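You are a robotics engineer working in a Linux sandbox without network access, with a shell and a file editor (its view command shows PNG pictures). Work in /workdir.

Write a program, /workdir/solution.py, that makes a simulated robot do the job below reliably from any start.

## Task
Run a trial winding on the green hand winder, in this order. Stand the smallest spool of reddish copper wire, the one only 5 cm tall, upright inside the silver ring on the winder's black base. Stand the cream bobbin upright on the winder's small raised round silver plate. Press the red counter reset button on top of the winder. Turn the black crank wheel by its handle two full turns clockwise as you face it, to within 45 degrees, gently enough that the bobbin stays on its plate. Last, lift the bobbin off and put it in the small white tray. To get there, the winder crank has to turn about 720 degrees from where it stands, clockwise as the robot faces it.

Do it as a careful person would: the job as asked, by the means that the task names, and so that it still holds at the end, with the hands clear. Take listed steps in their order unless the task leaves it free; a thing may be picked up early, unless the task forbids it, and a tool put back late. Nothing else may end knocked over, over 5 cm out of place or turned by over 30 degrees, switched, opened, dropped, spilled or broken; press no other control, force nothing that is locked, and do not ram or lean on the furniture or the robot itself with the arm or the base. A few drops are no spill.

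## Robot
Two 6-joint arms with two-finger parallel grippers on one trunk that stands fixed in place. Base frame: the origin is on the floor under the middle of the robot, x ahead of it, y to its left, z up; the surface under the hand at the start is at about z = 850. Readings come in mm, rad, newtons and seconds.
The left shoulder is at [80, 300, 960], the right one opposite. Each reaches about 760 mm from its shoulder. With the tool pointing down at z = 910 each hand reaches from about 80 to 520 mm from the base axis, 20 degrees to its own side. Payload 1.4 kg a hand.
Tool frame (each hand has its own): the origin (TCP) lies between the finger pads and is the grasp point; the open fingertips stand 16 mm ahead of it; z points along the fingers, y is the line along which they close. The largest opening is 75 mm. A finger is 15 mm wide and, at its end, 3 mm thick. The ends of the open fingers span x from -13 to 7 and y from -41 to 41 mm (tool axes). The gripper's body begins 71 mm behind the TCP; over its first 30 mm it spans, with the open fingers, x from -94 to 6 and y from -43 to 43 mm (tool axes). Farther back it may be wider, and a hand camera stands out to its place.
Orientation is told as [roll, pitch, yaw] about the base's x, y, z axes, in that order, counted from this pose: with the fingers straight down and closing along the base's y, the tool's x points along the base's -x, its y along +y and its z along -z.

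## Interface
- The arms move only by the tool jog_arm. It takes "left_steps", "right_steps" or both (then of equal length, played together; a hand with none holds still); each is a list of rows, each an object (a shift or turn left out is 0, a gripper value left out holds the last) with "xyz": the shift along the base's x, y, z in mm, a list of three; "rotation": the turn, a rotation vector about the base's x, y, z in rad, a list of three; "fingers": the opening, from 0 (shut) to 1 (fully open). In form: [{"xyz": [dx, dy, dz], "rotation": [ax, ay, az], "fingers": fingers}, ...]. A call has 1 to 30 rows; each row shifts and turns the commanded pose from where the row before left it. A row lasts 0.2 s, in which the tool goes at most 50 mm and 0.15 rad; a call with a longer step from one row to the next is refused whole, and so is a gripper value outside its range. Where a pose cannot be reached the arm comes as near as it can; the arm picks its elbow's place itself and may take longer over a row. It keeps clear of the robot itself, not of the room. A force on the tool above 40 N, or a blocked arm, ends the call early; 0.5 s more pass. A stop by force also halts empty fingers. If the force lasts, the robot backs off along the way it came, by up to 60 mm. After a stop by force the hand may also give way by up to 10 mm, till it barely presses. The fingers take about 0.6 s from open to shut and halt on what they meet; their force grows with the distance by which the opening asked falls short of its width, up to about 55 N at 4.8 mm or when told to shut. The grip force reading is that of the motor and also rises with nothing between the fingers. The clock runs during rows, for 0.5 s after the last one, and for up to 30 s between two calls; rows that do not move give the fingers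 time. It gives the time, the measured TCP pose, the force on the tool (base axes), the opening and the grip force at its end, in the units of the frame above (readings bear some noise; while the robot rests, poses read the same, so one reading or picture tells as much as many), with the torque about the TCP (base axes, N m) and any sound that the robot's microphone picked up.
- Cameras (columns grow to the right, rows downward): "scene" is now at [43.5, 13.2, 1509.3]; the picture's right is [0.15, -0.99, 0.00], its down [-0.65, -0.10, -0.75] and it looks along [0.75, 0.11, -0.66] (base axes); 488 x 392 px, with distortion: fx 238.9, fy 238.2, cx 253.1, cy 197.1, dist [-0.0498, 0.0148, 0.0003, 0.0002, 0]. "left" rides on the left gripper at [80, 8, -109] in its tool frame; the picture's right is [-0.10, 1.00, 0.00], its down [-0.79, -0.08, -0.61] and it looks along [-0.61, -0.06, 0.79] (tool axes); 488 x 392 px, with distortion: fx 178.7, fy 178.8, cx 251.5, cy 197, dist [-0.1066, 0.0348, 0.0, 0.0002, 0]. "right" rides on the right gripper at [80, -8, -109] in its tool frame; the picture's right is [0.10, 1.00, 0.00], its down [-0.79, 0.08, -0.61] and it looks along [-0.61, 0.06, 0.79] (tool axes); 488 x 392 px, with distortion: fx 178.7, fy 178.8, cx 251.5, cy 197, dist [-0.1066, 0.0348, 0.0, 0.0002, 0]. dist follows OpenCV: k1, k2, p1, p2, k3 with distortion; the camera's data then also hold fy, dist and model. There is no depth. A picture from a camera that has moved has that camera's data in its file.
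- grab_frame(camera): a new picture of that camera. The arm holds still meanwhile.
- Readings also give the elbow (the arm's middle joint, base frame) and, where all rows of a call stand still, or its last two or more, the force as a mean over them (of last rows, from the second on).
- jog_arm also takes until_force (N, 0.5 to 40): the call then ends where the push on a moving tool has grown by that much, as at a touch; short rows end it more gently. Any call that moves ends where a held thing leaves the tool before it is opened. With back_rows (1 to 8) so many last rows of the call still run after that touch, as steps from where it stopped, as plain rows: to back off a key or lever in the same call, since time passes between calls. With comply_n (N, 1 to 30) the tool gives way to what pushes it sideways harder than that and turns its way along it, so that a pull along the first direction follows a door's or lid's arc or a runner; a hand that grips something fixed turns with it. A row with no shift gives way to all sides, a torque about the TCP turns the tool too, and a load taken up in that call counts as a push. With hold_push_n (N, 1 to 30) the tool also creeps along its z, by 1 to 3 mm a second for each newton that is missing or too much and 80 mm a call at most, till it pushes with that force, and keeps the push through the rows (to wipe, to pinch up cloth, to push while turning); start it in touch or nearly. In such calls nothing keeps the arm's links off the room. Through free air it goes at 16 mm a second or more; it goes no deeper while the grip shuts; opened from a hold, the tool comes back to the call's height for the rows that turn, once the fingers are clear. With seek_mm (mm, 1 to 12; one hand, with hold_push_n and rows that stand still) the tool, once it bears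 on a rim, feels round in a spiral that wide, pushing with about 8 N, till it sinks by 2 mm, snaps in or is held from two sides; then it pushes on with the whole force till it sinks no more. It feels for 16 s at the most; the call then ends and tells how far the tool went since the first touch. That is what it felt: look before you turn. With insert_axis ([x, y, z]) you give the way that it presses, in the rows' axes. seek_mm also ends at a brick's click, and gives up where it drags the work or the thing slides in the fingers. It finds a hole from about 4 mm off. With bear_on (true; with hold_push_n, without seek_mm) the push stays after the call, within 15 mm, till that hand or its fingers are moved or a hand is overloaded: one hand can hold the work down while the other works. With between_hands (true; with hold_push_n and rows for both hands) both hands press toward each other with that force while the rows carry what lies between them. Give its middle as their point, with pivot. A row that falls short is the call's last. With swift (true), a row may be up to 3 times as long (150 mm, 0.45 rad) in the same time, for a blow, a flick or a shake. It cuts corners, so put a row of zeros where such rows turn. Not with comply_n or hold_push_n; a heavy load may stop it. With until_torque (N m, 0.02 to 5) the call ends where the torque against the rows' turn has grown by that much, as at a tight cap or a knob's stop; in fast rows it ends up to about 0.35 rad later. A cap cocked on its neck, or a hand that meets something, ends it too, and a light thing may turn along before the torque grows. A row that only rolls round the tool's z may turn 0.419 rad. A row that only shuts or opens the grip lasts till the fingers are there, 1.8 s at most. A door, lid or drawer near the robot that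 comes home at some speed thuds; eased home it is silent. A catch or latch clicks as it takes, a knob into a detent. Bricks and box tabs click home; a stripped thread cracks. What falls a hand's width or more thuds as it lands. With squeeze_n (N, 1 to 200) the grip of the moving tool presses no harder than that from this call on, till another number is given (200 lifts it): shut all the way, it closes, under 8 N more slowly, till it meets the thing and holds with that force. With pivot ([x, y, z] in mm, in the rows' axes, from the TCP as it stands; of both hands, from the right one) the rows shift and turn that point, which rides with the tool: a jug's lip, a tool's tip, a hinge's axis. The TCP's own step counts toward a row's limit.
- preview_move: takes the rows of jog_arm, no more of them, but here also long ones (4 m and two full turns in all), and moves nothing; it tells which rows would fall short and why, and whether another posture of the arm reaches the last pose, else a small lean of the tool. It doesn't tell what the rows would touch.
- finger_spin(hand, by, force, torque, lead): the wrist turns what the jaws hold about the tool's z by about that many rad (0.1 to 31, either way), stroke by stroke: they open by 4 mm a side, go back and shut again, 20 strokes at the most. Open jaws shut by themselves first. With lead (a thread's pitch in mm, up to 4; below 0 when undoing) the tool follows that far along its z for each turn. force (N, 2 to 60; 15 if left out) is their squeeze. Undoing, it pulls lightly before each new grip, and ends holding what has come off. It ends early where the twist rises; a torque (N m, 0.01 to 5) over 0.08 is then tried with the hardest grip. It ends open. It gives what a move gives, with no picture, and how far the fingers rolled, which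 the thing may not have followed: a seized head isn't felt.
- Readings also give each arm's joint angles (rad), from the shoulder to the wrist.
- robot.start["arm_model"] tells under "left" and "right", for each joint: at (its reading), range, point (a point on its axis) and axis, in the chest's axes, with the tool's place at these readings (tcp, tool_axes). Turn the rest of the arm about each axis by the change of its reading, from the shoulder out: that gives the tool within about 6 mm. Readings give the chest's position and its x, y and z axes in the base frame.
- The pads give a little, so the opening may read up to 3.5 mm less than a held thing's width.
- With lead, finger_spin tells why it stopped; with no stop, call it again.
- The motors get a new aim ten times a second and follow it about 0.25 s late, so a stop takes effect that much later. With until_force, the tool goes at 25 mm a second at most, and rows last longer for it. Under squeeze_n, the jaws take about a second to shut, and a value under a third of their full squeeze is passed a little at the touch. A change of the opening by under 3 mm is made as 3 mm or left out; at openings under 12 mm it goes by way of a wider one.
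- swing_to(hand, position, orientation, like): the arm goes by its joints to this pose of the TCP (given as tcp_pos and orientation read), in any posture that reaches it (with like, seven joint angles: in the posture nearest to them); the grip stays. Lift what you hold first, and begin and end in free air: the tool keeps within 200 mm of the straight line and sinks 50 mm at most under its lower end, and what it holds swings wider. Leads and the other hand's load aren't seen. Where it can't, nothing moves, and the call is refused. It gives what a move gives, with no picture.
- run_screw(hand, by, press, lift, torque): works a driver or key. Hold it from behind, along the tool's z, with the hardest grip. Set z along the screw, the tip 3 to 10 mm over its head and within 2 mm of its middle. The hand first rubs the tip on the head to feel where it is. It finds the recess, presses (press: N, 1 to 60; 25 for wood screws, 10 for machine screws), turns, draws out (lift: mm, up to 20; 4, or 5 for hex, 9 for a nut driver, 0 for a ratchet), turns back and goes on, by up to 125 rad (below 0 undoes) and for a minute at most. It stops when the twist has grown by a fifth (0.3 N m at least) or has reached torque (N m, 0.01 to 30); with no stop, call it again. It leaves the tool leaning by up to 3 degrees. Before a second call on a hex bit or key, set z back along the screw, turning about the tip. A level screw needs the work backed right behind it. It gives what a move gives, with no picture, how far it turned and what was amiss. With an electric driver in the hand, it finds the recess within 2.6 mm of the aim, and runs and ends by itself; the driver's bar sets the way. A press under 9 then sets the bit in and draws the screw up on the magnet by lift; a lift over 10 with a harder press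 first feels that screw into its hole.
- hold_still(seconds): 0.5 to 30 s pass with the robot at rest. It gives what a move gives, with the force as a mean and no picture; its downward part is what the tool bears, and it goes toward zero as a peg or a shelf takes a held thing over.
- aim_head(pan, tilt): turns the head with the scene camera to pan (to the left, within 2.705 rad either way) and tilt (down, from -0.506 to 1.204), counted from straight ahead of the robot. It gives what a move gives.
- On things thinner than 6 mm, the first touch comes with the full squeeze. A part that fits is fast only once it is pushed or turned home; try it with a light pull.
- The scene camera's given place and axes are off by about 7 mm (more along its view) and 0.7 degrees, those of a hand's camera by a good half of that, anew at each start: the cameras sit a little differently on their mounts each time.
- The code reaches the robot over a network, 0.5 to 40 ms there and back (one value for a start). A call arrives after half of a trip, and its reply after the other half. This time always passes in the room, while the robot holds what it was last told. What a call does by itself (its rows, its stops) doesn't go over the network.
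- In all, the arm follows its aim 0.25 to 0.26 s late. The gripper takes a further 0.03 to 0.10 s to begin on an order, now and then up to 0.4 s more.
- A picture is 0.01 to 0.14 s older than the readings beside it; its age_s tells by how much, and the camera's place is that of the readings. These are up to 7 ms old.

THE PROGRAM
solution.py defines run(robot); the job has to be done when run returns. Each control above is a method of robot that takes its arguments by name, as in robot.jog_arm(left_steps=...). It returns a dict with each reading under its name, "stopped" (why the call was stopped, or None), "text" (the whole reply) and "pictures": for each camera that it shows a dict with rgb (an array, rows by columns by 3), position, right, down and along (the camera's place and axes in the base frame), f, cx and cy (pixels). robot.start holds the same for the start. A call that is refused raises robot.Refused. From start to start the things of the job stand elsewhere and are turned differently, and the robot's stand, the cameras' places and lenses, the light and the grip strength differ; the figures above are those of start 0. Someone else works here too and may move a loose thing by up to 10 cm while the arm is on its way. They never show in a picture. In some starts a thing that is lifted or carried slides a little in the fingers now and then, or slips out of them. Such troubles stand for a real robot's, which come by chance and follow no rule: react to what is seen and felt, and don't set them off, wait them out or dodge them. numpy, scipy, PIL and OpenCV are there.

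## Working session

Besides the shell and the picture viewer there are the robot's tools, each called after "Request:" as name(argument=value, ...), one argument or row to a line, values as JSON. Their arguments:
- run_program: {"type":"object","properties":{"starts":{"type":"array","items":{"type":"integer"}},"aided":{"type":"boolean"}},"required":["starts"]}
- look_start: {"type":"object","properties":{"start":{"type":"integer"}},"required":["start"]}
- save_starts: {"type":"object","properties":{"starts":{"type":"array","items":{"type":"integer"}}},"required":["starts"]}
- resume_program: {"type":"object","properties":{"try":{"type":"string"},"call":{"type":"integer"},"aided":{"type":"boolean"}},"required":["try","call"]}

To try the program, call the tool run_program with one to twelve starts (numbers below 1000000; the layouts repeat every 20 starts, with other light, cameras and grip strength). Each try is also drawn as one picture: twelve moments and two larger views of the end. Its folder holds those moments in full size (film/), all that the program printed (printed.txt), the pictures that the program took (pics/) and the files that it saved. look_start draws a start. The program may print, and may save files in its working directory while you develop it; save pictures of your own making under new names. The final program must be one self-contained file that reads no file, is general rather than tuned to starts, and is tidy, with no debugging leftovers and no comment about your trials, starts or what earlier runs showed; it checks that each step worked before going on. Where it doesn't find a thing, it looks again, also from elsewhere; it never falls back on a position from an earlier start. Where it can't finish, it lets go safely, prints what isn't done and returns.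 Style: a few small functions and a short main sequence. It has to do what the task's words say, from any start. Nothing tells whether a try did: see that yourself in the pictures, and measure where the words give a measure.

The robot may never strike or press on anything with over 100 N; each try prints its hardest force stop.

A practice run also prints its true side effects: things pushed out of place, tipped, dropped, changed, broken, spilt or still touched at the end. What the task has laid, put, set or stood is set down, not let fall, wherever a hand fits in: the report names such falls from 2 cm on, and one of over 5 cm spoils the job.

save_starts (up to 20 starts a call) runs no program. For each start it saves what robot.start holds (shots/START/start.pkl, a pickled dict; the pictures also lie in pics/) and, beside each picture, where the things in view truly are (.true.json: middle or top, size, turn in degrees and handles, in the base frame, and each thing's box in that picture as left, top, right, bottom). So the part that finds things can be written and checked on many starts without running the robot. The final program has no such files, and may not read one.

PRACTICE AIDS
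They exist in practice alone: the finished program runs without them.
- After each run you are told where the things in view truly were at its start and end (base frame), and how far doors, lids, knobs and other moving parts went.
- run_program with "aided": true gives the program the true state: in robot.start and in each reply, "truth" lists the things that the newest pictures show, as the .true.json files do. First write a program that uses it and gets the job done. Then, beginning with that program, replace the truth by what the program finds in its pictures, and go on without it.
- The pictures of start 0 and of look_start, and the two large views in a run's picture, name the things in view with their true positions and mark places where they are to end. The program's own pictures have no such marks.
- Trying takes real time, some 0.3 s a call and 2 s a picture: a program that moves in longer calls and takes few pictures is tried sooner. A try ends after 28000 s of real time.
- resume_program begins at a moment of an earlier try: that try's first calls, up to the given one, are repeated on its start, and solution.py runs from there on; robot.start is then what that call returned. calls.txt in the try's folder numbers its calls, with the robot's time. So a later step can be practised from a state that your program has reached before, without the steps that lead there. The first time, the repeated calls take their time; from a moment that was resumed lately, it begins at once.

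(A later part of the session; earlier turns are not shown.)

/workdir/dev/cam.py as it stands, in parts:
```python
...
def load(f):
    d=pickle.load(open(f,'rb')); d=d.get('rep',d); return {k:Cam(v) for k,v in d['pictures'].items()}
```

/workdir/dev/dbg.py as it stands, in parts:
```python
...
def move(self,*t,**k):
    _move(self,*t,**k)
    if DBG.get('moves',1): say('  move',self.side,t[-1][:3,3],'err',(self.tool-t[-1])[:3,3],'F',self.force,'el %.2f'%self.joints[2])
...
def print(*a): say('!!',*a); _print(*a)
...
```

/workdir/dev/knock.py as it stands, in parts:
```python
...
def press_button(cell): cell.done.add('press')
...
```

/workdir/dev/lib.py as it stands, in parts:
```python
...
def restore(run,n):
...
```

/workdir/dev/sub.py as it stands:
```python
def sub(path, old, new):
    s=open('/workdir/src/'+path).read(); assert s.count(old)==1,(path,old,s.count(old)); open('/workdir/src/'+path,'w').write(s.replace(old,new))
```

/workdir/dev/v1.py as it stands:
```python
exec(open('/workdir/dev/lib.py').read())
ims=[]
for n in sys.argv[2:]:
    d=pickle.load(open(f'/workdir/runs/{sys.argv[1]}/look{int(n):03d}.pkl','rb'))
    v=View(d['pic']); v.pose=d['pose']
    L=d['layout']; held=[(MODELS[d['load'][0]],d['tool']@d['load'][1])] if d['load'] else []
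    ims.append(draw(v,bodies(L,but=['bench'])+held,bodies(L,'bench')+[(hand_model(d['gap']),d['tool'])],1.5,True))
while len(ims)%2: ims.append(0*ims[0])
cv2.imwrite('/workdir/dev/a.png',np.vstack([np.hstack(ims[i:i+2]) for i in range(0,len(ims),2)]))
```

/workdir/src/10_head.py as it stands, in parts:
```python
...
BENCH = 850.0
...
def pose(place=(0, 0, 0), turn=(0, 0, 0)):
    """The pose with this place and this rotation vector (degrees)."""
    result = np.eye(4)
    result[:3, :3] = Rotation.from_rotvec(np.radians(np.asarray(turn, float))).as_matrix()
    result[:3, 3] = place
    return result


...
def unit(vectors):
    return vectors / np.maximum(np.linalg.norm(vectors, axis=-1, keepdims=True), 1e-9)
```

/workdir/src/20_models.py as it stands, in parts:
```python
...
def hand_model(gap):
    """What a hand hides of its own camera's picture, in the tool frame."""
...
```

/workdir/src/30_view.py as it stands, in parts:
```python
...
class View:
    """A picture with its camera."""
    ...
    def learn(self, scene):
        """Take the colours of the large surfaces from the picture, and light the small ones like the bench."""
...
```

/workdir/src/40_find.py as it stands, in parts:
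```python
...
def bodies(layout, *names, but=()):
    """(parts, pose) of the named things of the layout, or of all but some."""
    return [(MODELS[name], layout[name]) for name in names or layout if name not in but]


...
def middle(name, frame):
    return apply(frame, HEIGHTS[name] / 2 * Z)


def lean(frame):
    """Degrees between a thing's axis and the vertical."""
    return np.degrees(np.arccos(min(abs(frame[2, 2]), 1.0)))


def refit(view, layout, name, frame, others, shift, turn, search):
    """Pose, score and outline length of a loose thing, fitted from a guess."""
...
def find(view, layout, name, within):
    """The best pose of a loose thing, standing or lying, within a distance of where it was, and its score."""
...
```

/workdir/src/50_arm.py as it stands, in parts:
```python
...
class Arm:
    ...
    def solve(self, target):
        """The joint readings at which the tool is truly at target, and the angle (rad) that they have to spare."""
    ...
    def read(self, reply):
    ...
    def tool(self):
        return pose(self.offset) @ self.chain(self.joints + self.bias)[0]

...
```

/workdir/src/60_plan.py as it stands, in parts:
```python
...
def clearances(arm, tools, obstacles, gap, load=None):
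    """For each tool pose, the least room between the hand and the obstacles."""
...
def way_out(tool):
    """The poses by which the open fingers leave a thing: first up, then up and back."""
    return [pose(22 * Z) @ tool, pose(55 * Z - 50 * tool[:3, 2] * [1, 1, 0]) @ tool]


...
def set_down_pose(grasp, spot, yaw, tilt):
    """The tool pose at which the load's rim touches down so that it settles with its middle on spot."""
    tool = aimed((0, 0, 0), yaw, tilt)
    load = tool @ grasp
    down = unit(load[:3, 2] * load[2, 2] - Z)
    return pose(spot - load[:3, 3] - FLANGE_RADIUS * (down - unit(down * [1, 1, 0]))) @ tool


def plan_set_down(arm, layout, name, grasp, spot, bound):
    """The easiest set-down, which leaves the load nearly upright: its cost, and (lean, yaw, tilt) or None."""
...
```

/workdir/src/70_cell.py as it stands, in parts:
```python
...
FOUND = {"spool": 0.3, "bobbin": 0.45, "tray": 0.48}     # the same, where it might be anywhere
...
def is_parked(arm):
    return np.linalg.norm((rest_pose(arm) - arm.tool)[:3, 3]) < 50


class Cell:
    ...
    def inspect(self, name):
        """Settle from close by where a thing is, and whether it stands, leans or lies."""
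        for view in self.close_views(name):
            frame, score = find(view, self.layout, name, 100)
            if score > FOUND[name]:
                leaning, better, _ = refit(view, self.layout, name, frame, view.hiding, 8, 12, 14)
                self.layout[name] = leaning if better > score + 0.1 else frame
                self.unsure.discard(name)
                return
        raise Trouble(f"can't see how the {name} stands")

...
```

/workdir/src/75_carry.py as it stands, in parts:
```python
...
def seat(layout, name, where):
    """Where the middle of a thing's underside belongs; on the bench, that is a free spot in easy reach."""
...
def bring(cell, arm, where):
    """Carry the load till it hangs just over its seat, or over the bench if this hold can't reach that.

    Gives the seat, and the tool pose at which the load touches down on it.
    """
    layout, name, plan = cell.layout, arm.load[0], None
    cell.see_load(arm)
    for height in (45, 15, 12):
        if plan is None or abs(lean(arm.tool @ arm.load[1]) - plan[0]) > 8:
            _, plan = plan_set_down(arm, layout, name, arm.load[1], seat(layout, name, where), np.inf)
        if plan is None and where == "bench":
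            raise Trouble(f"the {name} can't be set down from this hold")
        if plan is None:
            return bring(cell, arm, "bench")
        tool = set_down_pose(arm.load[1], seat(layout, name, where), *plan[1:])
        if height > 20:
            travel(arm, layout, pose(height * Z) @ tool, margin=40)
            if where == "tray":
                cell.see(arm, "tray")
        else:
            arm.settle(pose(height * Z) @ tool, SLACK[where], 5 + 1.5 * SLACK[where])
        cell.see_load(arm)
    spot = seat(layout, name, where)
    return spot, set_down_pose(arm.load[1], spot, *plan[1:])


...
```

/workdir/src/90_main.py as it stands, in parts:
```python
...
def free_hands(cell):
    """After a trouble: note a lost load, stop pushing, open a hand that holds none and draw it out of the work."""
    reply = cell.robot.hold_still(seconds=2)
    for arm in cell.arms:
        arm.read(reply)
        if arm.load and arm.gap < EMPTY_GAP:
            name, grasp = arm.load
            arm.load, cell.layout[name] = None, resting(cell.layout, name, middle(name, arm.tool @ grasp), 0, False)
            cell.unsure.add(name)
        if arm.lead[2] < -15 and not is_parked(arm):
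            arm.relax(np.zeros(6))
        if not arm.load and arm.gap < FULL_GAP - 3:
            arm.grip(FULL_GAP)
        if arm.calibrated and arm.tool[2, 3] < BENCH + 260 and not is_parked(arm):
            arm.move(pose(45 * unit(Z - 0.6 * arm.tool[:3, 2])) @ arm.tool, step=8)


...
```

```bash
cd /workdir; f(){ grep -n -A$3 "$2" runs/$1/log.txt | grep -v "locate tray\|find tray\|== deliver\|bobbin True\|find bobbin" | head -$3 | cut -d- -f2- | cut -c1-170; }; f 022_start18 "## drop" 50; grep -B3 -A8 "left the tool" runs/022_start18/log.txt | cut -c1-170 | head -8; for s in 0 1 4 11; do echo $s; grep "inspect\|## drop\|not where" runs/022_start$s/log.txt | head -3 | cut -c1-170; done
```

```text
216.9  944.2] lean 47
[33 65s] !! Trouble: practice drop
[33 65s] == free_hands
[40 79s] head (-0.1, 0.85) True
[40 79s]    find spool 0.54 lean 0
[40 79s]    locate spool True [ 636.5 -357.4  875. ] lean 0 err [-0.2 -2.4  0. ] tilt 180 (n40)
[43 84s] look right 0.60 tool [ 581.  -356.9  981. ] [-6.9 37.9  0. ] corr [-4.3 -2.7  0. ] [-0.3  0.  -1. ]
[43 84s]    find spool 0.67 lean 0
[43 84s]    inspect spool False [ 637.6 -355.1  875. ] lean 0 head 11 err [ 1.  -0.2  0. ] tilt 180 (n43)
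[43 84s] == pick spool ring
[47 96s] head (-0.1, 0.85) True
[49 97s] look right 0.62 tool [ 584.8 -350.9  948.3] [-5.5 60.1 -0.7] corr [-4.4 -0.9 -0.2] [-0.3  0.3 -0.1]
[49 97s]    see spool 0.65 320 shift [-2.4 -0.8  1.1] lean 0.6 err [-1.5 -1.   1.1] tilt 180 (n49)
[52 101s] look right 0.56 tool [ 629.2 -358.3  920.5] [-5.2 61.5 -0.4] corr [-1.9 -1.  -0.3] [-0.2 -0.2  0.7]
[52 101s]    see spool 0.61 390 shift [-1.4 -2.6  0.6] lean 0.7 err [-2.9 -3.7  1.7] tilt 180 (n52)
[55 104s] look right 0.62 tool [ 630.1 -357.7  898.5] [-5.2 61.   0. ] corr [-0.1 -0.  -0.8] [ 0.2 -0.  -0.2]
[55 104s]    see spool 0.57 457 shift [ 0.1  0.2 -1. ] lean 0.2 err [-2.8 -3.5  0.7] tilt 180 (n55)
[58 108s] == set_down right ring
[60 109s] look right 0.62 tool [ 631.1 -357.5  930.2] [-4.9 60.3  0.1] corr [ 0.4  0.4 -0.9] [-0.   0.3  0.4]
[60 109s]    load spool 0.65 400 gap 55.7 top in tool [-1.7  0.9  3.8] lean 1.1 err [-1.8 -2.1  1.3] tilt 179 (n60)
[60 109s] !! Trouble: the right hand finds no free way to [ 731. -180.  957.]
[60 109s] == free_hands
[62 118s] STOP stopped in row 6 (right hand): the held thing left the tool; the commanded pose is now the measured one
[62 118s] !! Trouble: stopped in row 6 (right hand): the held thing left the tool; the commanded pose is now the measured one
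[62 118s] == free_hands
[69 129s] head (-0.1, 0.85) True
[69 129s]    locate spool True [ 619.8 -364.1  875. ] lean 0 err [ 0.2 -1.3 -0. ] tilt 180 (n69)
[72 135s] look right 0.65 tool [ 577.5 -358.4  983.1] [-7.3 38.7  0.3] corr [6.5 1.8 1.8] [ 0.1 -0.6 -0.5]
[72 135s]    find spool 0.67 lean 0
[72 135s]    inspect spool False [ 620.1 -362.7  875. ] lean 0 head 4 err [ 0.5  0.1 -0. ] tilt 180 (n72)
[72 135s] == pick spool ring
[76 147s] head (-0.1, 0.85) True
[78 148s] look right 0.59 tool [ 567.8 -357.8  947.6] [-6.  60.1 -0.4] corr [-4.  -1.5 -0.2] [-0.2  0.4  0.1]
[78 148s]    see spool 0.64 312 shift [-2.1 -1.6  1.3] lean 0.7 err [-1.6 -1.5  1.3] tilt 180 (n78)
[81 152s] look right 0.52 tool [ 610.4 -366.8  920.9] [-6.4 61.2 -0.5] corr [-2.5 -0.9 -0.6] [-0.1 -0.1  0.2]
[81 152s]    see spool 0.58 450 shift [-1.8 -2.  -0.1] lean 0.5 err [-3.4 -3.5  1.1] tilt 180 (n81)
[84 154s] look right 0.61 tool [ 612.5 -365.6  896.1] [-6.6 60.8  0.3] corr [ 0.3  0.  -0.9] [ 0.2  0.1 -0.1]
[84 154s]    see spool 0.60 450 shift [ 0.7  1.1 -1.2] lean 0.4 err [-2.7 -2.4 -0. ] tilt 180 (n84)
[87 159s] == set_down right ring
[89 160s] look right 0.59 tool [ 612.5 -365.4  928.7] [-6.5 60.4  0.1] corr [-0.6  0.5 -0.6] [-0.2  0.2 -0. ]
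[89 160s]    load spool 0.66 385 gap 54.7 top in tool [-4.8  1.1  3.3] lean 0.9 err [-2.1 -2.1  1.7] tilt 180 (n89)
[60 109s]    load spool 0.65 400 gap 55.7 top in tool [-1.7  0.9  3.8] lean 1.1 err [-1.8 -2.1  1.3] tilt 179 (n60)
[60 109s] !! Trouble: the right hand finds no free way to [ 731. -180.  957.]
[60 109s] == free_hands
[62 118s] STOP stopped in row 6 (right hand): the held thing left the tool; the commanded pose is now the measured one
[62 118s] !! Trouble: stopped in row 6 (right hand): the held thing left the tool; the commanded pose is now the measured one
[62 118s] == free_hands
[69 129s] head (-0.1, 0.85) True
[69 129s]    locate tray True [ 520.5 -226.8  867.7] lean 0 err [-1.9 -0.7  0.7] tilt 0 (n69)
0
[97 142s] ## drop bobbin [ 602.9 -107.2  966. ] lean 30
[110 172s]    inspect bobbin False [525.  -81.2 877.5] lean 90 head 146 err [-1.2  0.6 -0.5] tilt 90 (n110)
1
[29 47s] ## drop spool [ 639.8 -292.5  970.7] lean 67
[42 76s]    inspect spool False [ 789.2 -289.2  877.3] lean 90 head 33 err [ 59.1   3.2 -18.7] tilt 73 (n42)
4
[99 139s] ## drop bobbin [597.2 -39.8 983.5] lean 32
[112 168s]    inspect bobbin False [483.4 -45.2 877.3] lean 90 head 102 err [-0.8  0.2  0.3] tilt 90 (n112)
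11
[20 35s] !! Trouble: the spool is not where it was
[30 56s]    inspect spool False [ 536.8 -176.1  875.1] lean 0 head 84 err [-0.2  0.6  0.1] tilt 0 (n30)
[46 79s] ## drop spool [ 667.1 -196.9  967.6] lean 35
```

```bash
cd /workdir; cat > /tmp/t.py <<'EOF'
exec(open('/workdir/dev/lib.py').read())
for run,n,name in(('022_start6',141,'bobbin'),('022_start6',156,'bobbin'),('022_start1',42,'spool'),('022_start0',110,'bobbin')):
    d=pickle.load(open(f'/workdir/runs/{run}/look{n:03d}.pkl','rb')); v=View(d['pic']); v.pose=d['pose']; L=d['layout']; v.hiding=[(hand_model(d['gap']),d['tool'])]; v.learn(bodies(L)+v.hiding)
    f,sc=find(v,L,name,100); g,b,ln=refit(v,L,name,f,v.hiding,8,12,14); print(run,n,'%.2f'%sc,middle(name,f),'%.0f'%lean(f),'loose %.2f %d'%(b,ln),middle(name,g),'%.0f'%lean(g))
c=restore('022_start18',60); a=c.arms[0]; a.offset=pickle.load(open('/workdir/runs/022_start18/head047.pkl','rb'))['arms'][0][2]
cost,p=plan_set_down(a,c.layout,'spool',a.load[1],seat(c.layout,'spool','ring'),np.inf); T=set_down_pose(a.load[1],seat(c.layout,'spool','ring'),*p[1:]); print(cost,p,T[:3,3],[round(a.solve(pose(h*Z)@T)[1],2) for h in(0,22,35,45)])
EOF
python3 /tmp/t.py; python3 dev/v1.py 022_start6 141 156; ls runs/022_start1/look*
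```

```text
022_start6 141 0.39 [689.6 -15.4 934.7] 0 loose 0.60 165 [686.6 -16.6 936.3] 6
022_start6 156 0.43 [689.3 -18.9 935.1] 0 loose 0.53 175 [686.5 -18.  935.9] 5
022_start1 42 0.29 [ 789.3 -289.1  877.3] 90 loose 0.32 180 [ 789.8 -288.9  877.4] 88
022_start0 110 0.51 [525.  -81.2 877.5] 90 loose 0.54 172 [524.9 -81.3 877.6] 90
19.09570887269639 (6, np.float64(-14.119563493706622), np.float64(66.94212429925469)) [ 731.2 -179.2  911.9] [np.float64(0.27), np.float64(0.19), np.float64(0.13), np.float64(0.06)]
runs/022_start1/look011.pkl
runs/022_start1/look013.pkl
runs/022_start1/look019.pkl
runs/022_start1/look022.pkl
runs/022_start1/look025.pkl
runs/022_start1/look042.pkl
```

View /workdir/dev/a.png

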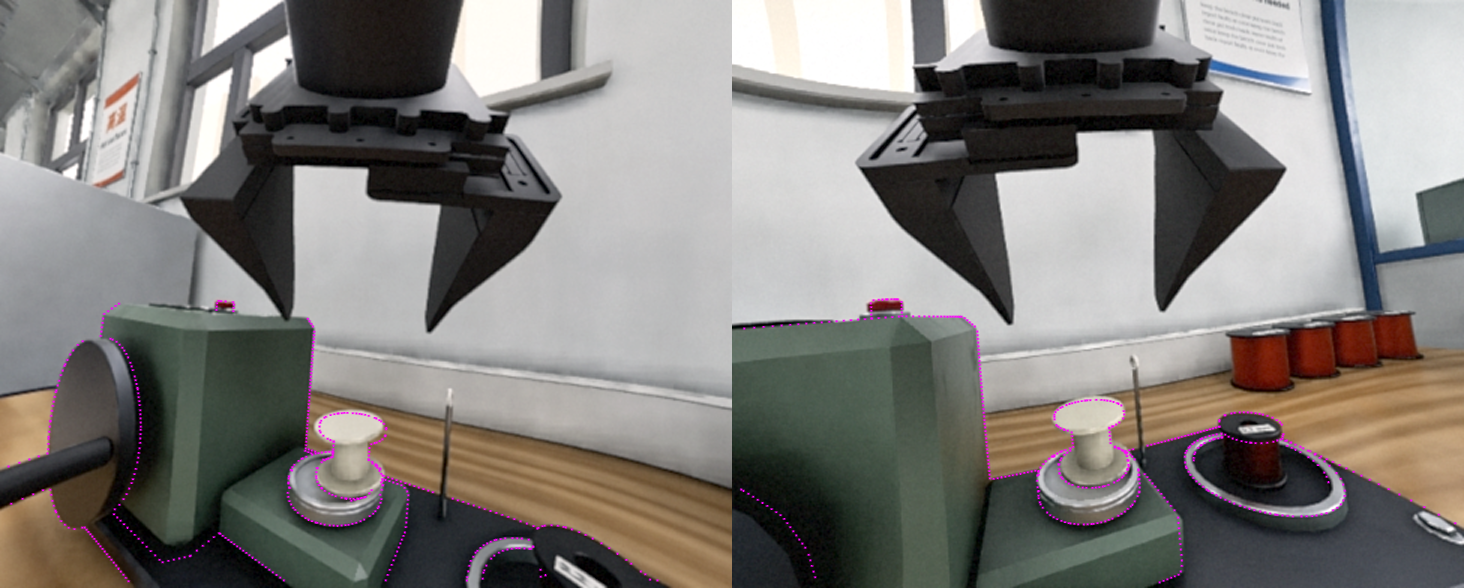

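```bash
cd /workdir; cat > /tmp/e.py <<'EOF'
exec(open('/workdir/dev/sub.py').read())
sub('70_cell.py','''            if score > FOUND[name]:
                leaning, better, _ = refit(view, self.layout, name, frame, view.hiding, 8, 12, 14)
                self.layout[name] = leaning if better > score + 0.1 else frame
                self.unsure.discard(name)
''','''            leaning, loose, length = refit(view, self.layout, name, frame, view.hiding, 8, 12, 14)
            if loose > score + 0.07 and length > 60:
                frame, score = leaning, loose
            if score > max(FOUND[name], 0.4):
                self.layout[name] = frame
                self.unsure.discard(name)
''')
sub('60_plan.py','return [pose(22 * Z) @ tool, pose(55','return [pose(35 * Z) @ tool, pose(55')
sub('75_carry.py','for height in (45, 15, 12):','for height in (35, 15, 12):')
sub('90_main.py','''        if arm.calibrated and arm.tool[2, 3] < BENCH + 260 and not is_parked(arm):
            arm.move(pose(45 * unit(Z - 0.6 * arm.tool[:3, 2])) @ arm.tool, step=8)
''','''        if arm.calibrated and clearances(arm, [arm.tool], bodies(cell.layout), arm.gap, arm.load)[0] < 25:
            arm.move(arm.tool, *(tool for tool in way_out(arm.tool) if arm.solve(tool)[1] > 0), step=8)
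''')
EOF
python3 /tmp/e.py; dev/build.sh dev/dbg.py
```

```text
1518 solution.py
```

Request:
run_program(
  starts=[11,18,20,21,22,25,26,27],
  aided=true,
)

```text
start 11: the program ran to its end; ended at 439 s after 256 calls; force stops 0; side effects: none; picture: runs/023_start11/film.png
truly, at the start (base frame, mm): copper wire spool middle [522.0, -92.0, 875.0], turned 148.0 degrees; spool stand top [690.0, -185.0, 862.0], turned -90.0 degrees; coil bobbin middle [493.0, 59.0, 872.0], turned 128.0 degrees; winder plate top [680.0, -20.0, 912.0], turned -90.0 degrees; winder crank middle [572.0, 144.0, 945.0], turned to 0.0 degrees (shut 0.0, open 360.0); counting tray middle [374.0, -113.0, 867.0], turned 44.0 degrees; winding card middle [460.0, 460.0, 850.0], its own corners [[350.0, 526.0, 850.0], [360.0, 379.0, 850.0], [570.0, 394.0, 850.0], [560.0, 541.0, 850.0]], 100% lying open; damp stator middle [500.0, -606.0, 886.0], turned -90.0 degrees; winding spindle middle [680.0, -20.0, 908.0], turned to 0.0 degrees (shut 0.0, open 360.0); bobbins drawer middle [499.0, -700.0, 708.0], slid to 0.0 (shut 0.0, open 390.0)
truly, at the end (base frame, mm): copper wire spool middle [691.0, -186.0, 887.0], turned 150.0 degrees; spool stand top [690.0, -185.0, 862.0], turned -90.0 degrees; coil bobbin middle [371.0, -109.0, 877.0], turned 77.0 degrees; winder plate top [680.0, -20.0, 912.0], turned -97.0 degrees; winder crank middle [572.0, 144.0, 945.0], turned to 719.1 degrees (shut 0.0, open 360.0); counting tray middle [374.0, -113.0, 867.0], turned 44.0 degrees; winding card middle [460.0, 460.0, 850.0], its own corners [[350.0, 526.0, 850.0], [360.0, 379.0, 850.0], [570.0, 394.0, 850.0], [560.0, 541.0, 850.0]], 100% lying open; damp stator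 middle [500.0, -606.0, 886.0], turned -90.0 degrees; stator middle [500.0, -756.0, 886.0], turned -90.0 degrees; bobbins drawer middle [499.0, -700.0, 708.0], slid to 0.0 (shut 0.0, open 390.0)
truly, parts that move: winder crank turns from 0 (shut) to 360 (open) degrees: 0 at the start, -0.1 to 719.1 on the way, 719.1 at the end; winding spindle turns from 0 (shut) to 360 (open) degrees: 0 at the start, -0.5 to 5752.7 on the way, 5752.7 at the end; bobbins drawer slides from 0 (shut) to 390 (open) mm: 0 at the start, 0 to 0 on the way, 0 at the end; counter reset button slides from 0 (shut) to 4 (open) mm: -0 at the start, -0 to 3.5 on the way, -0 at the end

start 18: the program ran to its end; ended at 515 s after 292 calls; force stops 0; side effects: none; picture: runs/023_start18/film.png
truly, at the start (base frame, mm): copper wire spool middle [508.0, -376.0, 875.0], turned 112.0 degrees; spool stand top [740.0, -185.0, 862.0], turned -90.0 degrees; coil bobbin middle [597.0, -102.0, 872.0], turned -136.0 degrees; winder plate top [730.0, -20.0, 912.0], turned -90.0 degrees; winder crank middle [622.0, 144.0, 945.0], turned to 0.0 degrees (shut 0.0, open 360.0); counting tray middle [523.0, -231.0, 867.0], turned 21.0 degrees; winding card middle [510.0, 460.0, 850.0], its own corners [[400.0, 526.0, 850.0], [410.0, 379.0, 850.0], [620.0, 394.0, 850.0], [610.0, 541.0, 850.0]], 100% lying open; bobbins drawer middle [549.0, -700.0, 708.0], slid to 0.0 (shut 0.0, open 390.0); damp stator middle [550.0, -840.0, 886.0], turned -90.0 degrees; wedges drawer middle [549.0, -700.0, 573.0], slid to 0.0 (shut 0.0, open 390.0)
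truly, at the end (base frame, mm): copper wire spool middle [745.0, -185.0, 887.0], turned 118.0 degrees; spool stand top [740.0, -185.0, 862.0], turned -90.0 degrees; coil bobbin middle [534.0, -237.0, 877.0], turned 141.0 degrees; winder plate top [730.0, -20.0, 912.0], turned -115.0 degrees; winder crank middle [622.0, 144.0, 945.0], turned to 716.9 degrees (shut 0.0, open 360.0); counting tray middle [523.0, -231.0, 867.0], turned 21.0 degrees; winding card middle [510.0, 460.0, 850.0], its own corners [[400.0, 526.0, 850.0], [410.0, 379.0, 850.0], [620.0, 394.0, 850.0], [610.0, 541.0, 850.0]], 100% lying open; bobbins drawer middle [549.0, -700.0, 708.0], slid to 0.0 (shut 0.0, open 390.0)
truly, parts that move: winder crank turns from 0 (shut) to 360 (open) degrees: 0 at the start, 0 to 716.9 on the way, 716.9 at the end; bobbins drawer slides from 0 (shut) to 390 (open) mm: 0 at the start, 0 to 0 on the way, 0 at the end; wedges drawer slides from 0 (shut) to 390 (open) mm: 0 at the start, 0 to 0 on the way, 0 at the end; winding spindle turns from 0 (shut) to 360 (open) degrees: 0 at the start, 0 to 5735.5 on the way, 5735.5 at the end; counter reset button slides from 0 (shut) to 4 (open) mm: -0 at the start, -0 to 3.5 on the way, -0 at the end
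Trouble: stopped in row 6 (right hand): the held thing left the tool; the commanded pose is now the measured one

start 20: the program ran to its end; ended at 455 s after 263 calls; force stops 0; side effects: none; picture: runs/023_start20/film.png
truly, at the start (base frame, mm): copper wire spool middle [556.0, -139.0, 875.0], turned -79.0 degrees; spool stand top [740.0, -235.0, 862.0], turned -90.0 degrees; coil bobbin middle [526.0, -12.0, 872.0], turned -2.0 degrees; winder plate top [730.0, -70.0, 912.0], turned -90.0 degrees; counter reset button middle [700.0, 45.0, 1047.0], slid to -0.0 (shut 0.0, open 4.0); winder crank middle [622.0, 94.0, 945.0], turned to 0.0 degrees (shut 0.0, open 360.0); counting tray middle [423.0, -143.0, 867.0], turned 88.0 degrees; winding card middle [510.0, 410.0, 850.0], its own corners [[400.0, 476.0, 850.0], [410.0, 329.0, 850.0], [620.0, 344.0, 850.0], [610.0, 491.0, 850.0]], 100% lying open; damp stator middle [550.0, -643.0, 886.0], turned -90.0 degrees; winding spindle middle [730.0, -70.0, 908.0], turned to 0.0 degrees (shut 0.0, open 360.0)
truly, at the end (base frame, mm): copper wire spool middle [737.0, -237.0, 887.0], turned -84.0 degrees; spool stand top [740.0, -235.0, 862.0], turned -90.0 degrees; coil bobbin middle [435.0, -144.0, 877.0], turned -49.0 degrees; winder plate top [730.0, -70.0, 912.0], turned -121.0 degrees; counter reset button middle [700.0, 45.0, 1047.0], slid to -0.0 (shut 0.0, open 4.0); winder crank middle [622.0, 94.0, 945.0], turned to 716.1 degrees (shut 0.0, open 360.0); counting tray middle [423.0, -143.0, 867.0], turned 88.0 degrees; winding card middle [510.0, 410.0, 850.0], its own corners [[400.0, 476.0, 850.0], [410.0, 329.0, 850.0], [620.0, 344.0, 850.0], [610.0, 491.0, 850.0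]], 100% lying open; damp stator middle [550.0, -643.0, 886.0], turned -90.0 degrees; stator middle [550.0, -793.0, 886.0], turned -90.0 degrees
truly, parts that move: counter reset button slides from 0 (shut) to 4 (open) mm: -0 at the start, -0 to 3.5 on the way, -0 at the end; winder crank turns from 0 (shut) to 360 (open) degrees: 0 at the start, 0 to 716.1 on the way, 716.1 at the end; winding spindle turns from 0 (shut) to 360 (open) degrees: 0 at the start, 0 to 5728.8 on the way, 5728.6 at the end

start 21: the program ran to its end; ended at 507 s after 301 calls; force stops 0; side effects: none; picture: runs/023_start21/film.png
truly, at the start (base frame, mm): copper wire spool middle [523.0, -299.0, 875.0], turned 26.0 degrees; spool stand top [690.0, -285.0, 862.0], turned -90.0 degrees; coil bobbin middle [501.0, -165.0, 872.0], turned 121.0 degrees; winder plate top [680.0, -120.0, 912.0], turned -90.0 degrees; counter reset button middle [650.0, -5.0, 1047.0], slid to -0.0 (shut 0.0, open 4.0); winder crank middle [572.0, 44.0, 945.0], turned to 0.0 degrees (shut 0.0, open 360.0); counting tray middle [349.0, -147.0, 867.0], turned 93.0 degrees; winding card middle [460.0, 360.0, 850.0], its own corners [[350.0, 426.0, 850.0], [360.0, 279.0, 850.0], [570.0, 294.0, 850.0], [560.0, 441.0, 850.0]], 100% lying open; damp stator middle [500.0, -812.0, 886.0], turned -90.0 degrees; bobbins drawer middle [499.0, -800.0, 708.0], slid to 0.0 (shut 0.0, open 390.0); wedges drawer middle [499.0, -800.0, 573.0], slid to 0.0 (shut 0.0, open 390.0); stator middle [500.0, -962.0, 886.0], turned -90.0 degrees
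truly, at the end (base frame, mm): copper wire spool middle [690.0, -285.0, 887.0], turned 29.0 degrees; spool stand top [690.0, -285.0, 862.0], turned -90.0 degrees; coil bobbin middle [351.0, -142.0, 877.0], turned 60.0 degrees; winder plate top [680.0, -120.0, 912.0], turned -126.0 degrees; counter reset button middle [650.0, -5.0, 1047.0], slid to -0.0 (shut 0.0, open 4.0); winder crank middle [572.0, 44.0, 945.0], turned to 715.5 degrees (shut 0.0, open 360.0); counting tray middle [349.0, -147.0, 867.0], turned 93.0 degrees; winding card middle [460.0, 360.0, 850.0], its own corners [[350.0, 426.0, 850.0], [360.0, 279.0, 850.0], [570.0, 294.0, 850.0], [560.0, 441.0, 850.0]], 100% lying open; damp stator middle [500.0, -812.0, 886.0], turned -90.0 degrees
truly, parts that move: counter reset button slides from 0 (shut) to 4 (open) mm: -0 at the start, -0 to 3.5 on the way, -0 at the end; winder crank turns from 0 (shut) to 360 (open) degrees: 0 at the start, 0 to 715.8 on the way, 715.5 at the end; bobbins drawer slides from 0 (shut) to 390 (open) mm: 0 at the start, 0 to 0 on the way, 0 at the end; wedges drawer slides from 0 (shut) to 390 (open) mm: 0 at the start, 0 to 0 on the way, 0 at the end; winding spindle turns from 0 (shut) to 360 (open) degrees: 0 at the start, 0 to 5726.3 on the way, 5723.8 at the end; drying oven switch turns from 0 (shut) to 90 (open) degrees: 0 at the start, 0 to 0 on the way, 0 at the end
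Trouble: the bobbin has left its plate

start 22: the program ran to its end; ended at 457 s after 263 calls; force stops 0; side effects: none; picture: runs/023_start22/film.png
truly, at the start (base frame, mm): copper wire spool middle [527.0, -267.0, 875.0], turned 157.0 degrees; spool stand top [740.0, -135.0, 862.0], turned -90.0 degrees; coil bobbin middle [577.0, 4.0, 872.0], turned 53.0 degrees; winder plate top [730.0, 30.0, 912.0], turned -90.0 degrees; counter reset button middle [700.0, 145.0, 1047.0], slid to -0.0 (shut 0.0, open 4.0); winder crank middle [622.0, 194.0, 945.0], turned to 0.0 degrees (shut 0.0, open 360.0); counting tray middle [406.0, -266.0, 867.0], turned 75.0 degrees; winding card middle [510.0, 510.0, 850.0], its own corners [[400.0, 576.0, 850.0], [410.0, 429.0, 850.0], [620.0, 444.0, 850.0], [610.0, 591.0, 850.0]], 100% lying open; winding spindle middle [730.0, 30.0, 908.0], turned to 0.0 degrees (shut 0.0, open 360.0)
truly, at the end (base frame, mm): copper wire spool middle [742.0, -133.0, 887.0], turned 168.0 degrees; spool stand top [740.0, -135.0, 862.0], turned -90.0 degrees; coil bobbin middle [411.0, -267.0, 877.0], turned -34.0 degrees; winder plate top [730.0, 30.0, 912.0], turned -143.0 degrees; counter reset button middle [700.0, 145.0, 1047.0], slid to -0.0 (shut 0.0, open 4.0); winder crank middle [622.0, 194.0, 946.0], turned to 713.4 degrees (shut 0.0, open 360.0); counting tray middle [406.0, -266.0, 867.0], turned 75.0 degrees; winding card middle [510.0, 510.0, 850.0], its own corners [[400.0, 576.0, 850.0], [410.0, 429.0, 850.0], [620.0, 444.0, 850.0], [610.0, 591.0, 850.0]], 100% lying open; damp stator middle [550.0, -745.0, 886.0], turned -90.0 degrees; bobbins drawer middle [549.0, -650.0, 708.0], slid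 to 0.0 (shut 0.0, open 390.0)
truly, parts that move: counter reset button slides from 0 (shut) to 4 (open) mm: -0 at the start, -0 to 3.5 on the way, -0 at the end; winder crank turns from 0 (shut) to 360 (open) degrees: 0 at the start, 0 to 713.4 on the way, 713.4 at the end; winding spindle turns from 0 (shut) to 360 (open) degrees: 0 at the start, 0 to 5707.5 on the way, 5707.4 at the end; bobbins drawer slides from 0 (shut) to 390 (open) mm: 0 at the start, 0 to 0 on the way, 0 at the end

start 25: the program ran to its end; ended at 441 s after 257 calls; force stops 0; side effects: none; picture: runs/023_start25/film.png
truly, at the start (base frame, mm): copper wire spool middle [502.0, 56.0, 875.0], turned 8.0 degrees; spool stand top [740.0, -135.0, 862.0], turned -90.0 degrees; coil bobbin middle [601.0, 75.0, 872.0], turned 133.0 degrees; winder plate top [730.0, 30.0, 912.0], turned -90.0 degrees; winder crank middle [622.0, 194.0, 945.0], turned to 0.0 degrees (shut 0.0, open 360.0); counting tray middle [438.0, -82.0, 867.0], turned -128.0 degrees; winding card middle [510.0, 510.0, 850.0], its own corners [[400.0, 576.0, 850.0], [410.0, 429.0, 850.0], [620.0, 444.0, 850.0], [610.0, 591.0, 850.0]], 100% lying open; damp stator middle [550.0, -566.0, 886.0], turned -90.0 degrees; bobbins drawer middle [549.0, -650.0, 708.0], slid to 0.0 (shut 0.0, open 390.0); winding spindle middle [730.0, 30.0, 908.0], turned to 0.0 degrees (shut 0.0, open 360.0)
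truly, at the end (base frame, mm): copper wire spool middle [744.0, -134.0, 887.0], turned 0.0 degrees; spool stand top [740.0, -135.0, 862.0], turned -90.0 degrees; coil bobbin middle [458.0, -82.0, 877.0], turned 90.0 degrees; winder plate top [730.0, 30.0, 912.0], turned -117.0 degrees; winder crank middle [622.0, 194.0, 945.0], turned to 716.6 degrees (shut 0.0, open 360.0); counting tray middle [438.0, -82.0, 867.0], turned -128.0 degrees; winding card middle [510.0, 510.0, 850.0], its own corners [[400.0, 576.0, 850.0], [410.0, 429.0, 850.0], [620.0, 444.0, 850.0], [610.0, 591.0, 850.0]], 100% lying open; damp stator middle [550.0, -566.0, 886.0], turned -90.0 degrees; stator middle [550.0, -716.0, 886.0], turned -90.0 degrees; bobbins drawer middle [549.0, -650.0, 708.0], slid to 0.0 (shut 0.0, open 390.0)
truly, parts that move: winder crank turns from 0 (shut) to 360 (open) degrees: 0 at the start, 0 to 716.8 on the way, 716.6 at the end; bobbins drawer slides from 0 (shut) to 390 (open) mm: 0 at the start, 0 to 0 on the way, 0 at the end; winding spindle turns from 0 (shut) to 360 (open) degrees: 0 at the start, 0 to 5734.8 on the way, 5732.7 at the end; counter reset button slides from 0 (shut) to 4 (open) mm: -0 at the start, -0 to 3.5 on the way, -0 at the end

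start 26: the program ran to its end; ended at 439 s after 259 calls; force stops 0; side effects: none; picture: runs/023_start26/film.png
truly, at the start (base frame, mm): copper wire spool middle [538.0, -212.0, 875.0], turned -108.0 degrees; spool stand top [690.0, -185.0, 862.0], turned -90.0 degrees; coil bobbin middle [419.0, 84.0, 872.0], turned 72.0 degrees; winder plate top [680.0, -20.0, 912.0], turned -90.0 degrees; winder crank middle [572.0, 144.0, 945.0], turned to 0.0 degrees (shut 0.0, open 360.0); counting tray middle [374.0, -62.0, 867.0], turned 110.0 degrees; winding card middle [460.0, 460.0, 850.0], its own corners [[350.0, 526.0, 850.0], [360.0, 379.0, 850.0], [570.0, 394.0, 850.0], [560.0, 541.0, 850.0]], 100% lying open; damp stator middle [500.0, -649.0, 886.0], turned -90.0 degrees; winding spindle middle [680.0, -20.0, 908.0], turned to 0.0 degrees (shut 0.0, open 360.0); bobbins drawer middle [499.0, -700.0, 708.0], slid to 0.0 (shut 0.0, open 390.0)
truly, at the end (base frame, mm): copper wire spool middle [690.0, -185.0, 887.0], turned -107.0 degrees; spool stand top [690.0, -185.0, 862.0], turned -90.0 degrees; coil bobbin middle [373.0, -63.0, 877.0], turned 38.0 degrees; winder plate top [680.0, -20.0, 912.0], turned -106.0 degrees; winder crank middle [572.0, 144.0, 945.0], turned to 718.0 degrees (shut 0.0, open 360.0); counting tray middle [374.0, -62.0, 867.0], turned 110.0 degrees; winding card middle [460.0, 460.0, 850.0], its own corners [[350.0, 526.0, 850.0], [360.0, 379.0, 850.0], [570.0, 394.0, 850.0], [560.0, 541.0, 850.0]], 100% lying open; damp stator middle [500.0, -649.0, 886.0], turned -90.0 degrees; stator middle [500.0, -799.0, 886.0], turned -90.0 degrees; bobbins drawer middle [499.0, -700.0, 708.0], slid to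 0.0 (shut 0.0, open 390.0)
truly, parts that move: winder crank turns from 0 (shut) to 360 (open) degrees: 0 at the start, 0 to 718 on the way, 718 at the end; winding spindle turns from 0 (shut) to 360 (open) degrees: 0 at the start, 0 to 5743.9 on the way, 5743.9 at the end; bobbins drawer slides from 0 (shut) to 390 (open) mm: 0 at the start, 0 to 0 on the way, 0 at the end; counter reset button slides from 0 (shut) to 4 (open) mm: -0 at the start, -0 to 2.6 on the way, -0 at the end

start 27: the program ran to its end; ended at 466 s after 257 calls; force stops 0; side effects: none; picture: runs/023_start27/film.png
truly, at the start (base frame, mm): copper wire spool middle [496.0, -293.0, 875.0], turned 5.0 degrees; spool stand top [690.0, -135.0, 862.0], turned -90.0 degrees; coil bobbin middle [464.0, -22.0, 872.0], turned 87.0 degrees; winder plate top [680.0, 30.0, 912.0], turned -90.0 degrees; winder crank middle [572.0, 194.0, 945.0], turned to 0.0 degrees (shut 0.0, open 360.0); counting tray middle [387.0, -174.0, 867.0], turned 87.0 degrees; winding card middle [460.0, 510.0, 850.0], its own corners [[350.0, 576.0, 850.0], [360.0, 429.0, 850.0], [570.0, 444.0, 850.0], [560.0, 591.0, 850.0]], 100% lying open; bobbins drawer middle [499.0, -650.0, 708.0], slid to 0.0 (shut 0.0, open 390.0); damp stator middle [500.0, -752.0, 886.0], turned -90.0 degrees; wedges drawer middle [499.0, -650.0, 573.0], slid to 0.0 (shut 0.0, open 390.0); winding spindle middle [680.0, 30.0, 908.0], turned to 0.0 degrees (shut 0.0, open 360.0); stator middle [500.0, -902.0, 886.0], turned -90.0 degrees
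truly, at the end (base frame, mm): copper wire spool middle [691.0, -134.0, 887.0], turned 18.0 degrees; spool stand top [690.0, -135.0, 862.0], turned -90.0 degrees; coil bobbin middle [391.0, -179.0, 877.0], turned 47.0 degrees; winder plate top [680.0, 30.0, 912.0], turned -116.0 degrees; winder crank middle [572.0, 194.0, 945.0], turned to 716.8 degrees (shut 0.0, open 360.0); counting tray middle [387.0, -174.0, 867.0], turned 87.0 degrees; winding card middle [460.0, 510.0, 850.0], its own corners [[350.0, 576.0, 850.0], [360.0, 429.0, 850.0], [570.0, 444.0, 850.0], [560.0, 591.0, 850.0]], 100% lying open; damp stator middle [500.0, -752.0, 886.0], turned -90.0 degrees; bobbins drawer middle [499.0, -650.0, 708.0], slid to 0.0 (shut 0.0, open 390.0)
truly, parts that move: winder crank turns from 0 (shut) to 360 (open) degrees: 0 at the start, 0 to 716.8 on the way, 716.8 at the end; bobbins drawer slides from 0 (shut) to 390 (open) mm: 0 at the start, 0 to 0 on the way, 0 at the end; wedges drawer slides from 0 (shut) to 390 (open) mm: 0 at the start, 0 to 0 on the way, 0 at the end; winding spindle turns from 0 (shut) to 360 (open) degrees: 0 at the start, 0 to 5734.5 on the way, 5734.5 at the end; counter reset button slides from 0 (shut) to 4 (open) mm: -0 at the start, -0 to 3.5 on the way, -0 at the end
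```

```bash
cd /workdir; grep -B22 -A42 "left its plate" runs/023_start21/log.txt | grep -v "tray\|stroke" | cut -c1-170 | grep -v "^.[0-9]* [0-9]*s. look" ; echo; grep -A22 "press_button" runs/023_start26/log.txt | cut -c1-170
```

```text
[69 98s]    load bobbin 0.61 257 gap 54.8 top in tool [-6.6  0.4  5.9] lean 0.3 err [ 1.2  0.4 -0.1] tilt 0 (n69)
[72 100s]    load bobbin 0.62 257 gap 54.8 top in tool [-6.6  0.4  5.8] lean 0.0 err [ 1.5  1.1 -0.1] tilt 0 (n72)
[79 109s]    see bobbin 0.47 227 shift [3.8 2.4 0.2] lean 0.6 err [-0.3  0.4  0.2] tilt 0 (n79)
[79 109s] == press_button
[84 126s] mount left True [-2.4 -4.1 -3.4]
[104 152s] SOUND heard: click 'click'
[115 163s] == read_crank
[121 180s]    crank -0.3 {'centre': [572.0, 44.0, 945.0], 'now': 0.1, 'n': 121}
[123 181s]    see bobbin 0.45 177 shift [ 5.4  5.4 -0.7] lean 0.8 err [ 5.1  5.8 -0.4] tilt 0 (n123)
[123 181s] !! Trouble: the bobbin has left its plate
[123 181s] == free_hands
[129 194s] head (-0.1, 0.85) True
[129 194s] == deliver spool ring
[129 194s] == deliver bobbin plate
[129 194s] == pick bobbin plate
[133 203s] head (-0.1, 0.85) True
[135 204s]    see bobbin 0.42 202 shift [-0.4 -3.9 -0.1] lean 1.1 err [ 4.7  2.  -0.5] tilt 0 (n135)
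[138 208s]    see bobbin 0.54 175 shift [-3.9 -1.5 -0. ] lean 0.2 err [ 0.8  0.4 -0.6] tilt 0 (n138)
[142 212s]    see bobbin 0.62 237 shift [-1.3  0.3  0.2] lean 0.6 err [-0.5  0.7 -0.3] tilt 0 (n142)
[145 217s] == set_down right plate
[147 218s]    load bobbin 0.49 272 gap 54.7 top in tool [-7.7  0.3  2.8] lean 1.2 err [ 0.2  0.5 -0.2] tilt 0 (n147)
[150 221s]    load bobbin 0.50 280 gap 54.7 top in tool [-8.3  0.4  3.5] lean 0.4 err [ 1.   0.3 -0. ] tilt 1 (n150)
[153 224s]    load bobbin 0.54 270 gap 54.7 top in tool [-8.5  0.4  3.9] lean 0.6 err [ 1.2  0.9 -0.1] tilt 1 (n153)
[155 225s]    load bobbin 0.53 275 gap 54.7 top in tool [-8.5  0.4  3.9] lean 0.7 err [ 1.2  1.  -0. ] tilt 1 (n155)
[162 234s]    see bobbin 0.54 202 shift [ 0.3 -0.9  0.3] lean 0.2 err [0.3 0.1 0.3] tilt 0 (n162)
[162 234s] == read_crank
[165 239s]    crank -0.3 {'centre': [572.0, 44.0, 945.0], 'now': 0.1, 'n': 165}
[167 241s]    see bobbin 0.58 137 shift [-2.  -1.4  0.2] lean 0.3 err [-1.7 -1.4  0.5] tilt 0 (n167)
[167 241s] == wind 719.7201100378231

[80 111s] == press_button
[86 128s] mount left True [-2.2 -3.6  2.3]
[89 130s] look left 0.52 tool [ 407.5  134.5 1079. ] [-23.3  57.8  -1.4] corr [1.  3.  2.8] [-1.2  0.9  2.2]
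[91 132s] look left 0.56 tool [ 407.2  135.4 1078.7] [-23.6  57.9  -1.3] corr [-0.3  0.9 -0.3] [ 0.  -0.1 -0.3]
[95 144s] look left 0.70 tool [ 640.    97.8 1091.3] [-19.1  70.   -0.4] corr [-1.9 -3.5 -1.7] [-0.1  0.2 -0.1]
[98 146s] look left 0.42 tool [ 648.1   98.4 1074.6] [-18.6  70.3  -0.5] corr [ 2.7 -2.4 -2.7] [-0.3  0.1 -0. ]
[102 150s] look left 0.50 tool [ 647.5  101.3 1063.4] [-18.9  71.7   0.8] corr [1.3 1.  1.8] [ 0.4 -0.2 -0.4]
[103 152s] SOUND heard: click 'click'
[105 153s] look left 0.53 tool [ 648.7  101.5 1061.1] [-18.8  72.8   0.5] corr [1.  3.  1.7] [ 0.  -0.   0.3]
[108 156s] look left 0.56 tool [ 648.8  101.5 1060.7] [-18.6  72.4   0.1] corr [0.5 0.3 0.2] [-0.  -0.1  0.1]
[111 158s] look left 0.57 tool [ 648.8  101.1 1060.3] [-18.6  72.4   0. ] corr [-0.2 -0.1  1. ] [ 0.1 -0.2  0.1]
[114 163s] == read_crank
[120 179s] look right 0.43 tool [ 546.2  -52.3 1011.8] [69.4 62.2  0. ] corr [ 1.5 -3.2  2.5] [ 0.1  0.1 -0.3]
[120 179s]    crank -0.1 {'centre': [572.0, 144.0, 945.0], 'now': 0.0, 'n': 120}
[122 180s] look right 0.45 tool [ 546.9  -52.5 1012.1] [69.6 62.   0.2] corr [ 0.8 -0.2  0.3] [-0.1  0.2  0.2]
[122 180s]    see bobbin 0.52 122 shift [-2.2 -2.2  0.9] lean 0.1 err [-2.7 -1.8  0.7] tilt 0 (n122)
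[122 180s] == wind 719.8988777131325
[129 199s] look left 0.53 tool [499.6 106.4 991.6] [ 0.2 48.2 -0.1] corr [-3.4  0.8 -0.6] [-0.1 -0.1  0.2]
[132 202s] look left 0.50 tool [523.4  92.9 965. ] [-0.4 48.6 -0. ] corr [-0.8 -2.2  0.2] [-0.  -0.  -0.3]
[138 214s]    stroke -0 -> 60: 58 [0.3 0.  0.1]
[144 226s]    stroke 58 -> 119: 119 [-0.1  0.5  2.3]
[149 238s]    stroke 119 -> 179: 175 [ 0.  -1.1  0.7]
[155 250s]    stroke 175 -> 235: 236 [-4.1  2.4 -0.7]
```

```bash
cd /workdir; cat > dev/btn.py <<'EOF'
import pickle,glob,re,sys,numpy as np
for f in sorted(sum([glob.glob(f'/workdir/runs/{a}*/log.txt') for a in sys.argv[1:]],[])):
    L=open(f).read(); m=re.search(r'== press_button(.*?)== read_crank',L,re.S)
    if not m: continue
    o=[]
    for l in m[1].split('\n'):
        k=re.match(r'\[(\d+) .*look \w+ [\d.]+ tool \[([^\]]*)\]',l)
        if 'click' in l: o.append('CLICK')
        if k:
            n=int(k[1]); t=pickle.load(open(f[:-7]+'look%03d.pkl'%n,'rb'))['truth'].get('counter reset button'); z=float(k[2].split()[2])
            if float(k[2].split()[0])>600: o.append('%.1f:%s'%(z-1000,t['now'] if t and t['n']==n else '?'))
    print(f.split('/')[-2],' '.join(o[2:]))
EOF
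python3 dev/btn.py 019 020 021 023
```

```text
019_start2 61.6:0.7 CLICK 59.4:2.9 58.7:3.5 58.8:3.5
019_start4 63.0:1.0 CLICK 62.1:1.8 CLICK 62.6:1.9 61.1:3.5
019_start6 64.2:0.9 CLICK 62.1:3.0 61.6:3.5 61.6:3.5
019_start7 62.2:0.4 61.5:1.3 CLICK 97.0:-0.0 78.1:-0.0 63.3:0.6 62.7:1.4 CLICK 61.4:2.9 60.9:3.5 60.9:3.5
019_start8 60.7:1.1 59.6:2.0 CLICK 59.2:2.6 58.3:3.5 58.2:3.5
019_start9 61.0:? 59.0:? CLICK 58.8:? 57.3:? 57.3:?
020_start10 CLICK 62.0:1.5 61.1:2.4 60.5:3.2
020_start12 CLICK 61.8:2.1 61.0:3.1 60.5:3.5
020_start14 CLICK 59.8:3.1 60.3:2.8 60.0:3.5
020_start15 59.8:? 58.9:? 58.2:? CLICK 57.6:? 56.9:? 60.3:?
020_start16 CLICK 60.5:1.2 CLICK 58.9:2.7 58.2:3.5
020_start17 62.5:1.2 CLICK 60.6:3.5 60.6:3.5 60.6:3.5
020_start19 CLICK 61.4:1.9 60.6:3.0 60.1:3.5
021_start13 CLICK 62.8:1.8 61.4:3.2 61.0:3.5
021_start19 CLICK 61.3:1.7 61.4:2.1 60.0:3.5
023_start11 62.8:0.7 CLICK 61.2:2.4 59.9:3.5 59.8:3.5
023_start18 60.6:1.1 CLICK 59.2:2.6 58.7:3.2 58.4:3.5
023_start20 59.5:0.3 58.7:1.3 CLICK 57.3:2.1 57.2:2.4 57.0:3.5
023_start21 60.4:1.3 60.2:1.5 CLICK 58.5:3.4 58.3:3.5 58.2:3.5
023_start22 62.1:0.5 CLICK 59.9:2.3 60.0:2.3 58.8:3.5
023_start25 CLICK 60.2:1.7 CLICK 60.0:2.1 59.1:3.5
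023_start26 63.4:0.5 CLICK 61.1:? 60.7:? 60.3:?
023_start27 64.5:0.2 CLICK 62.7:2.1 61.2:3.5 60.9:3.5
```

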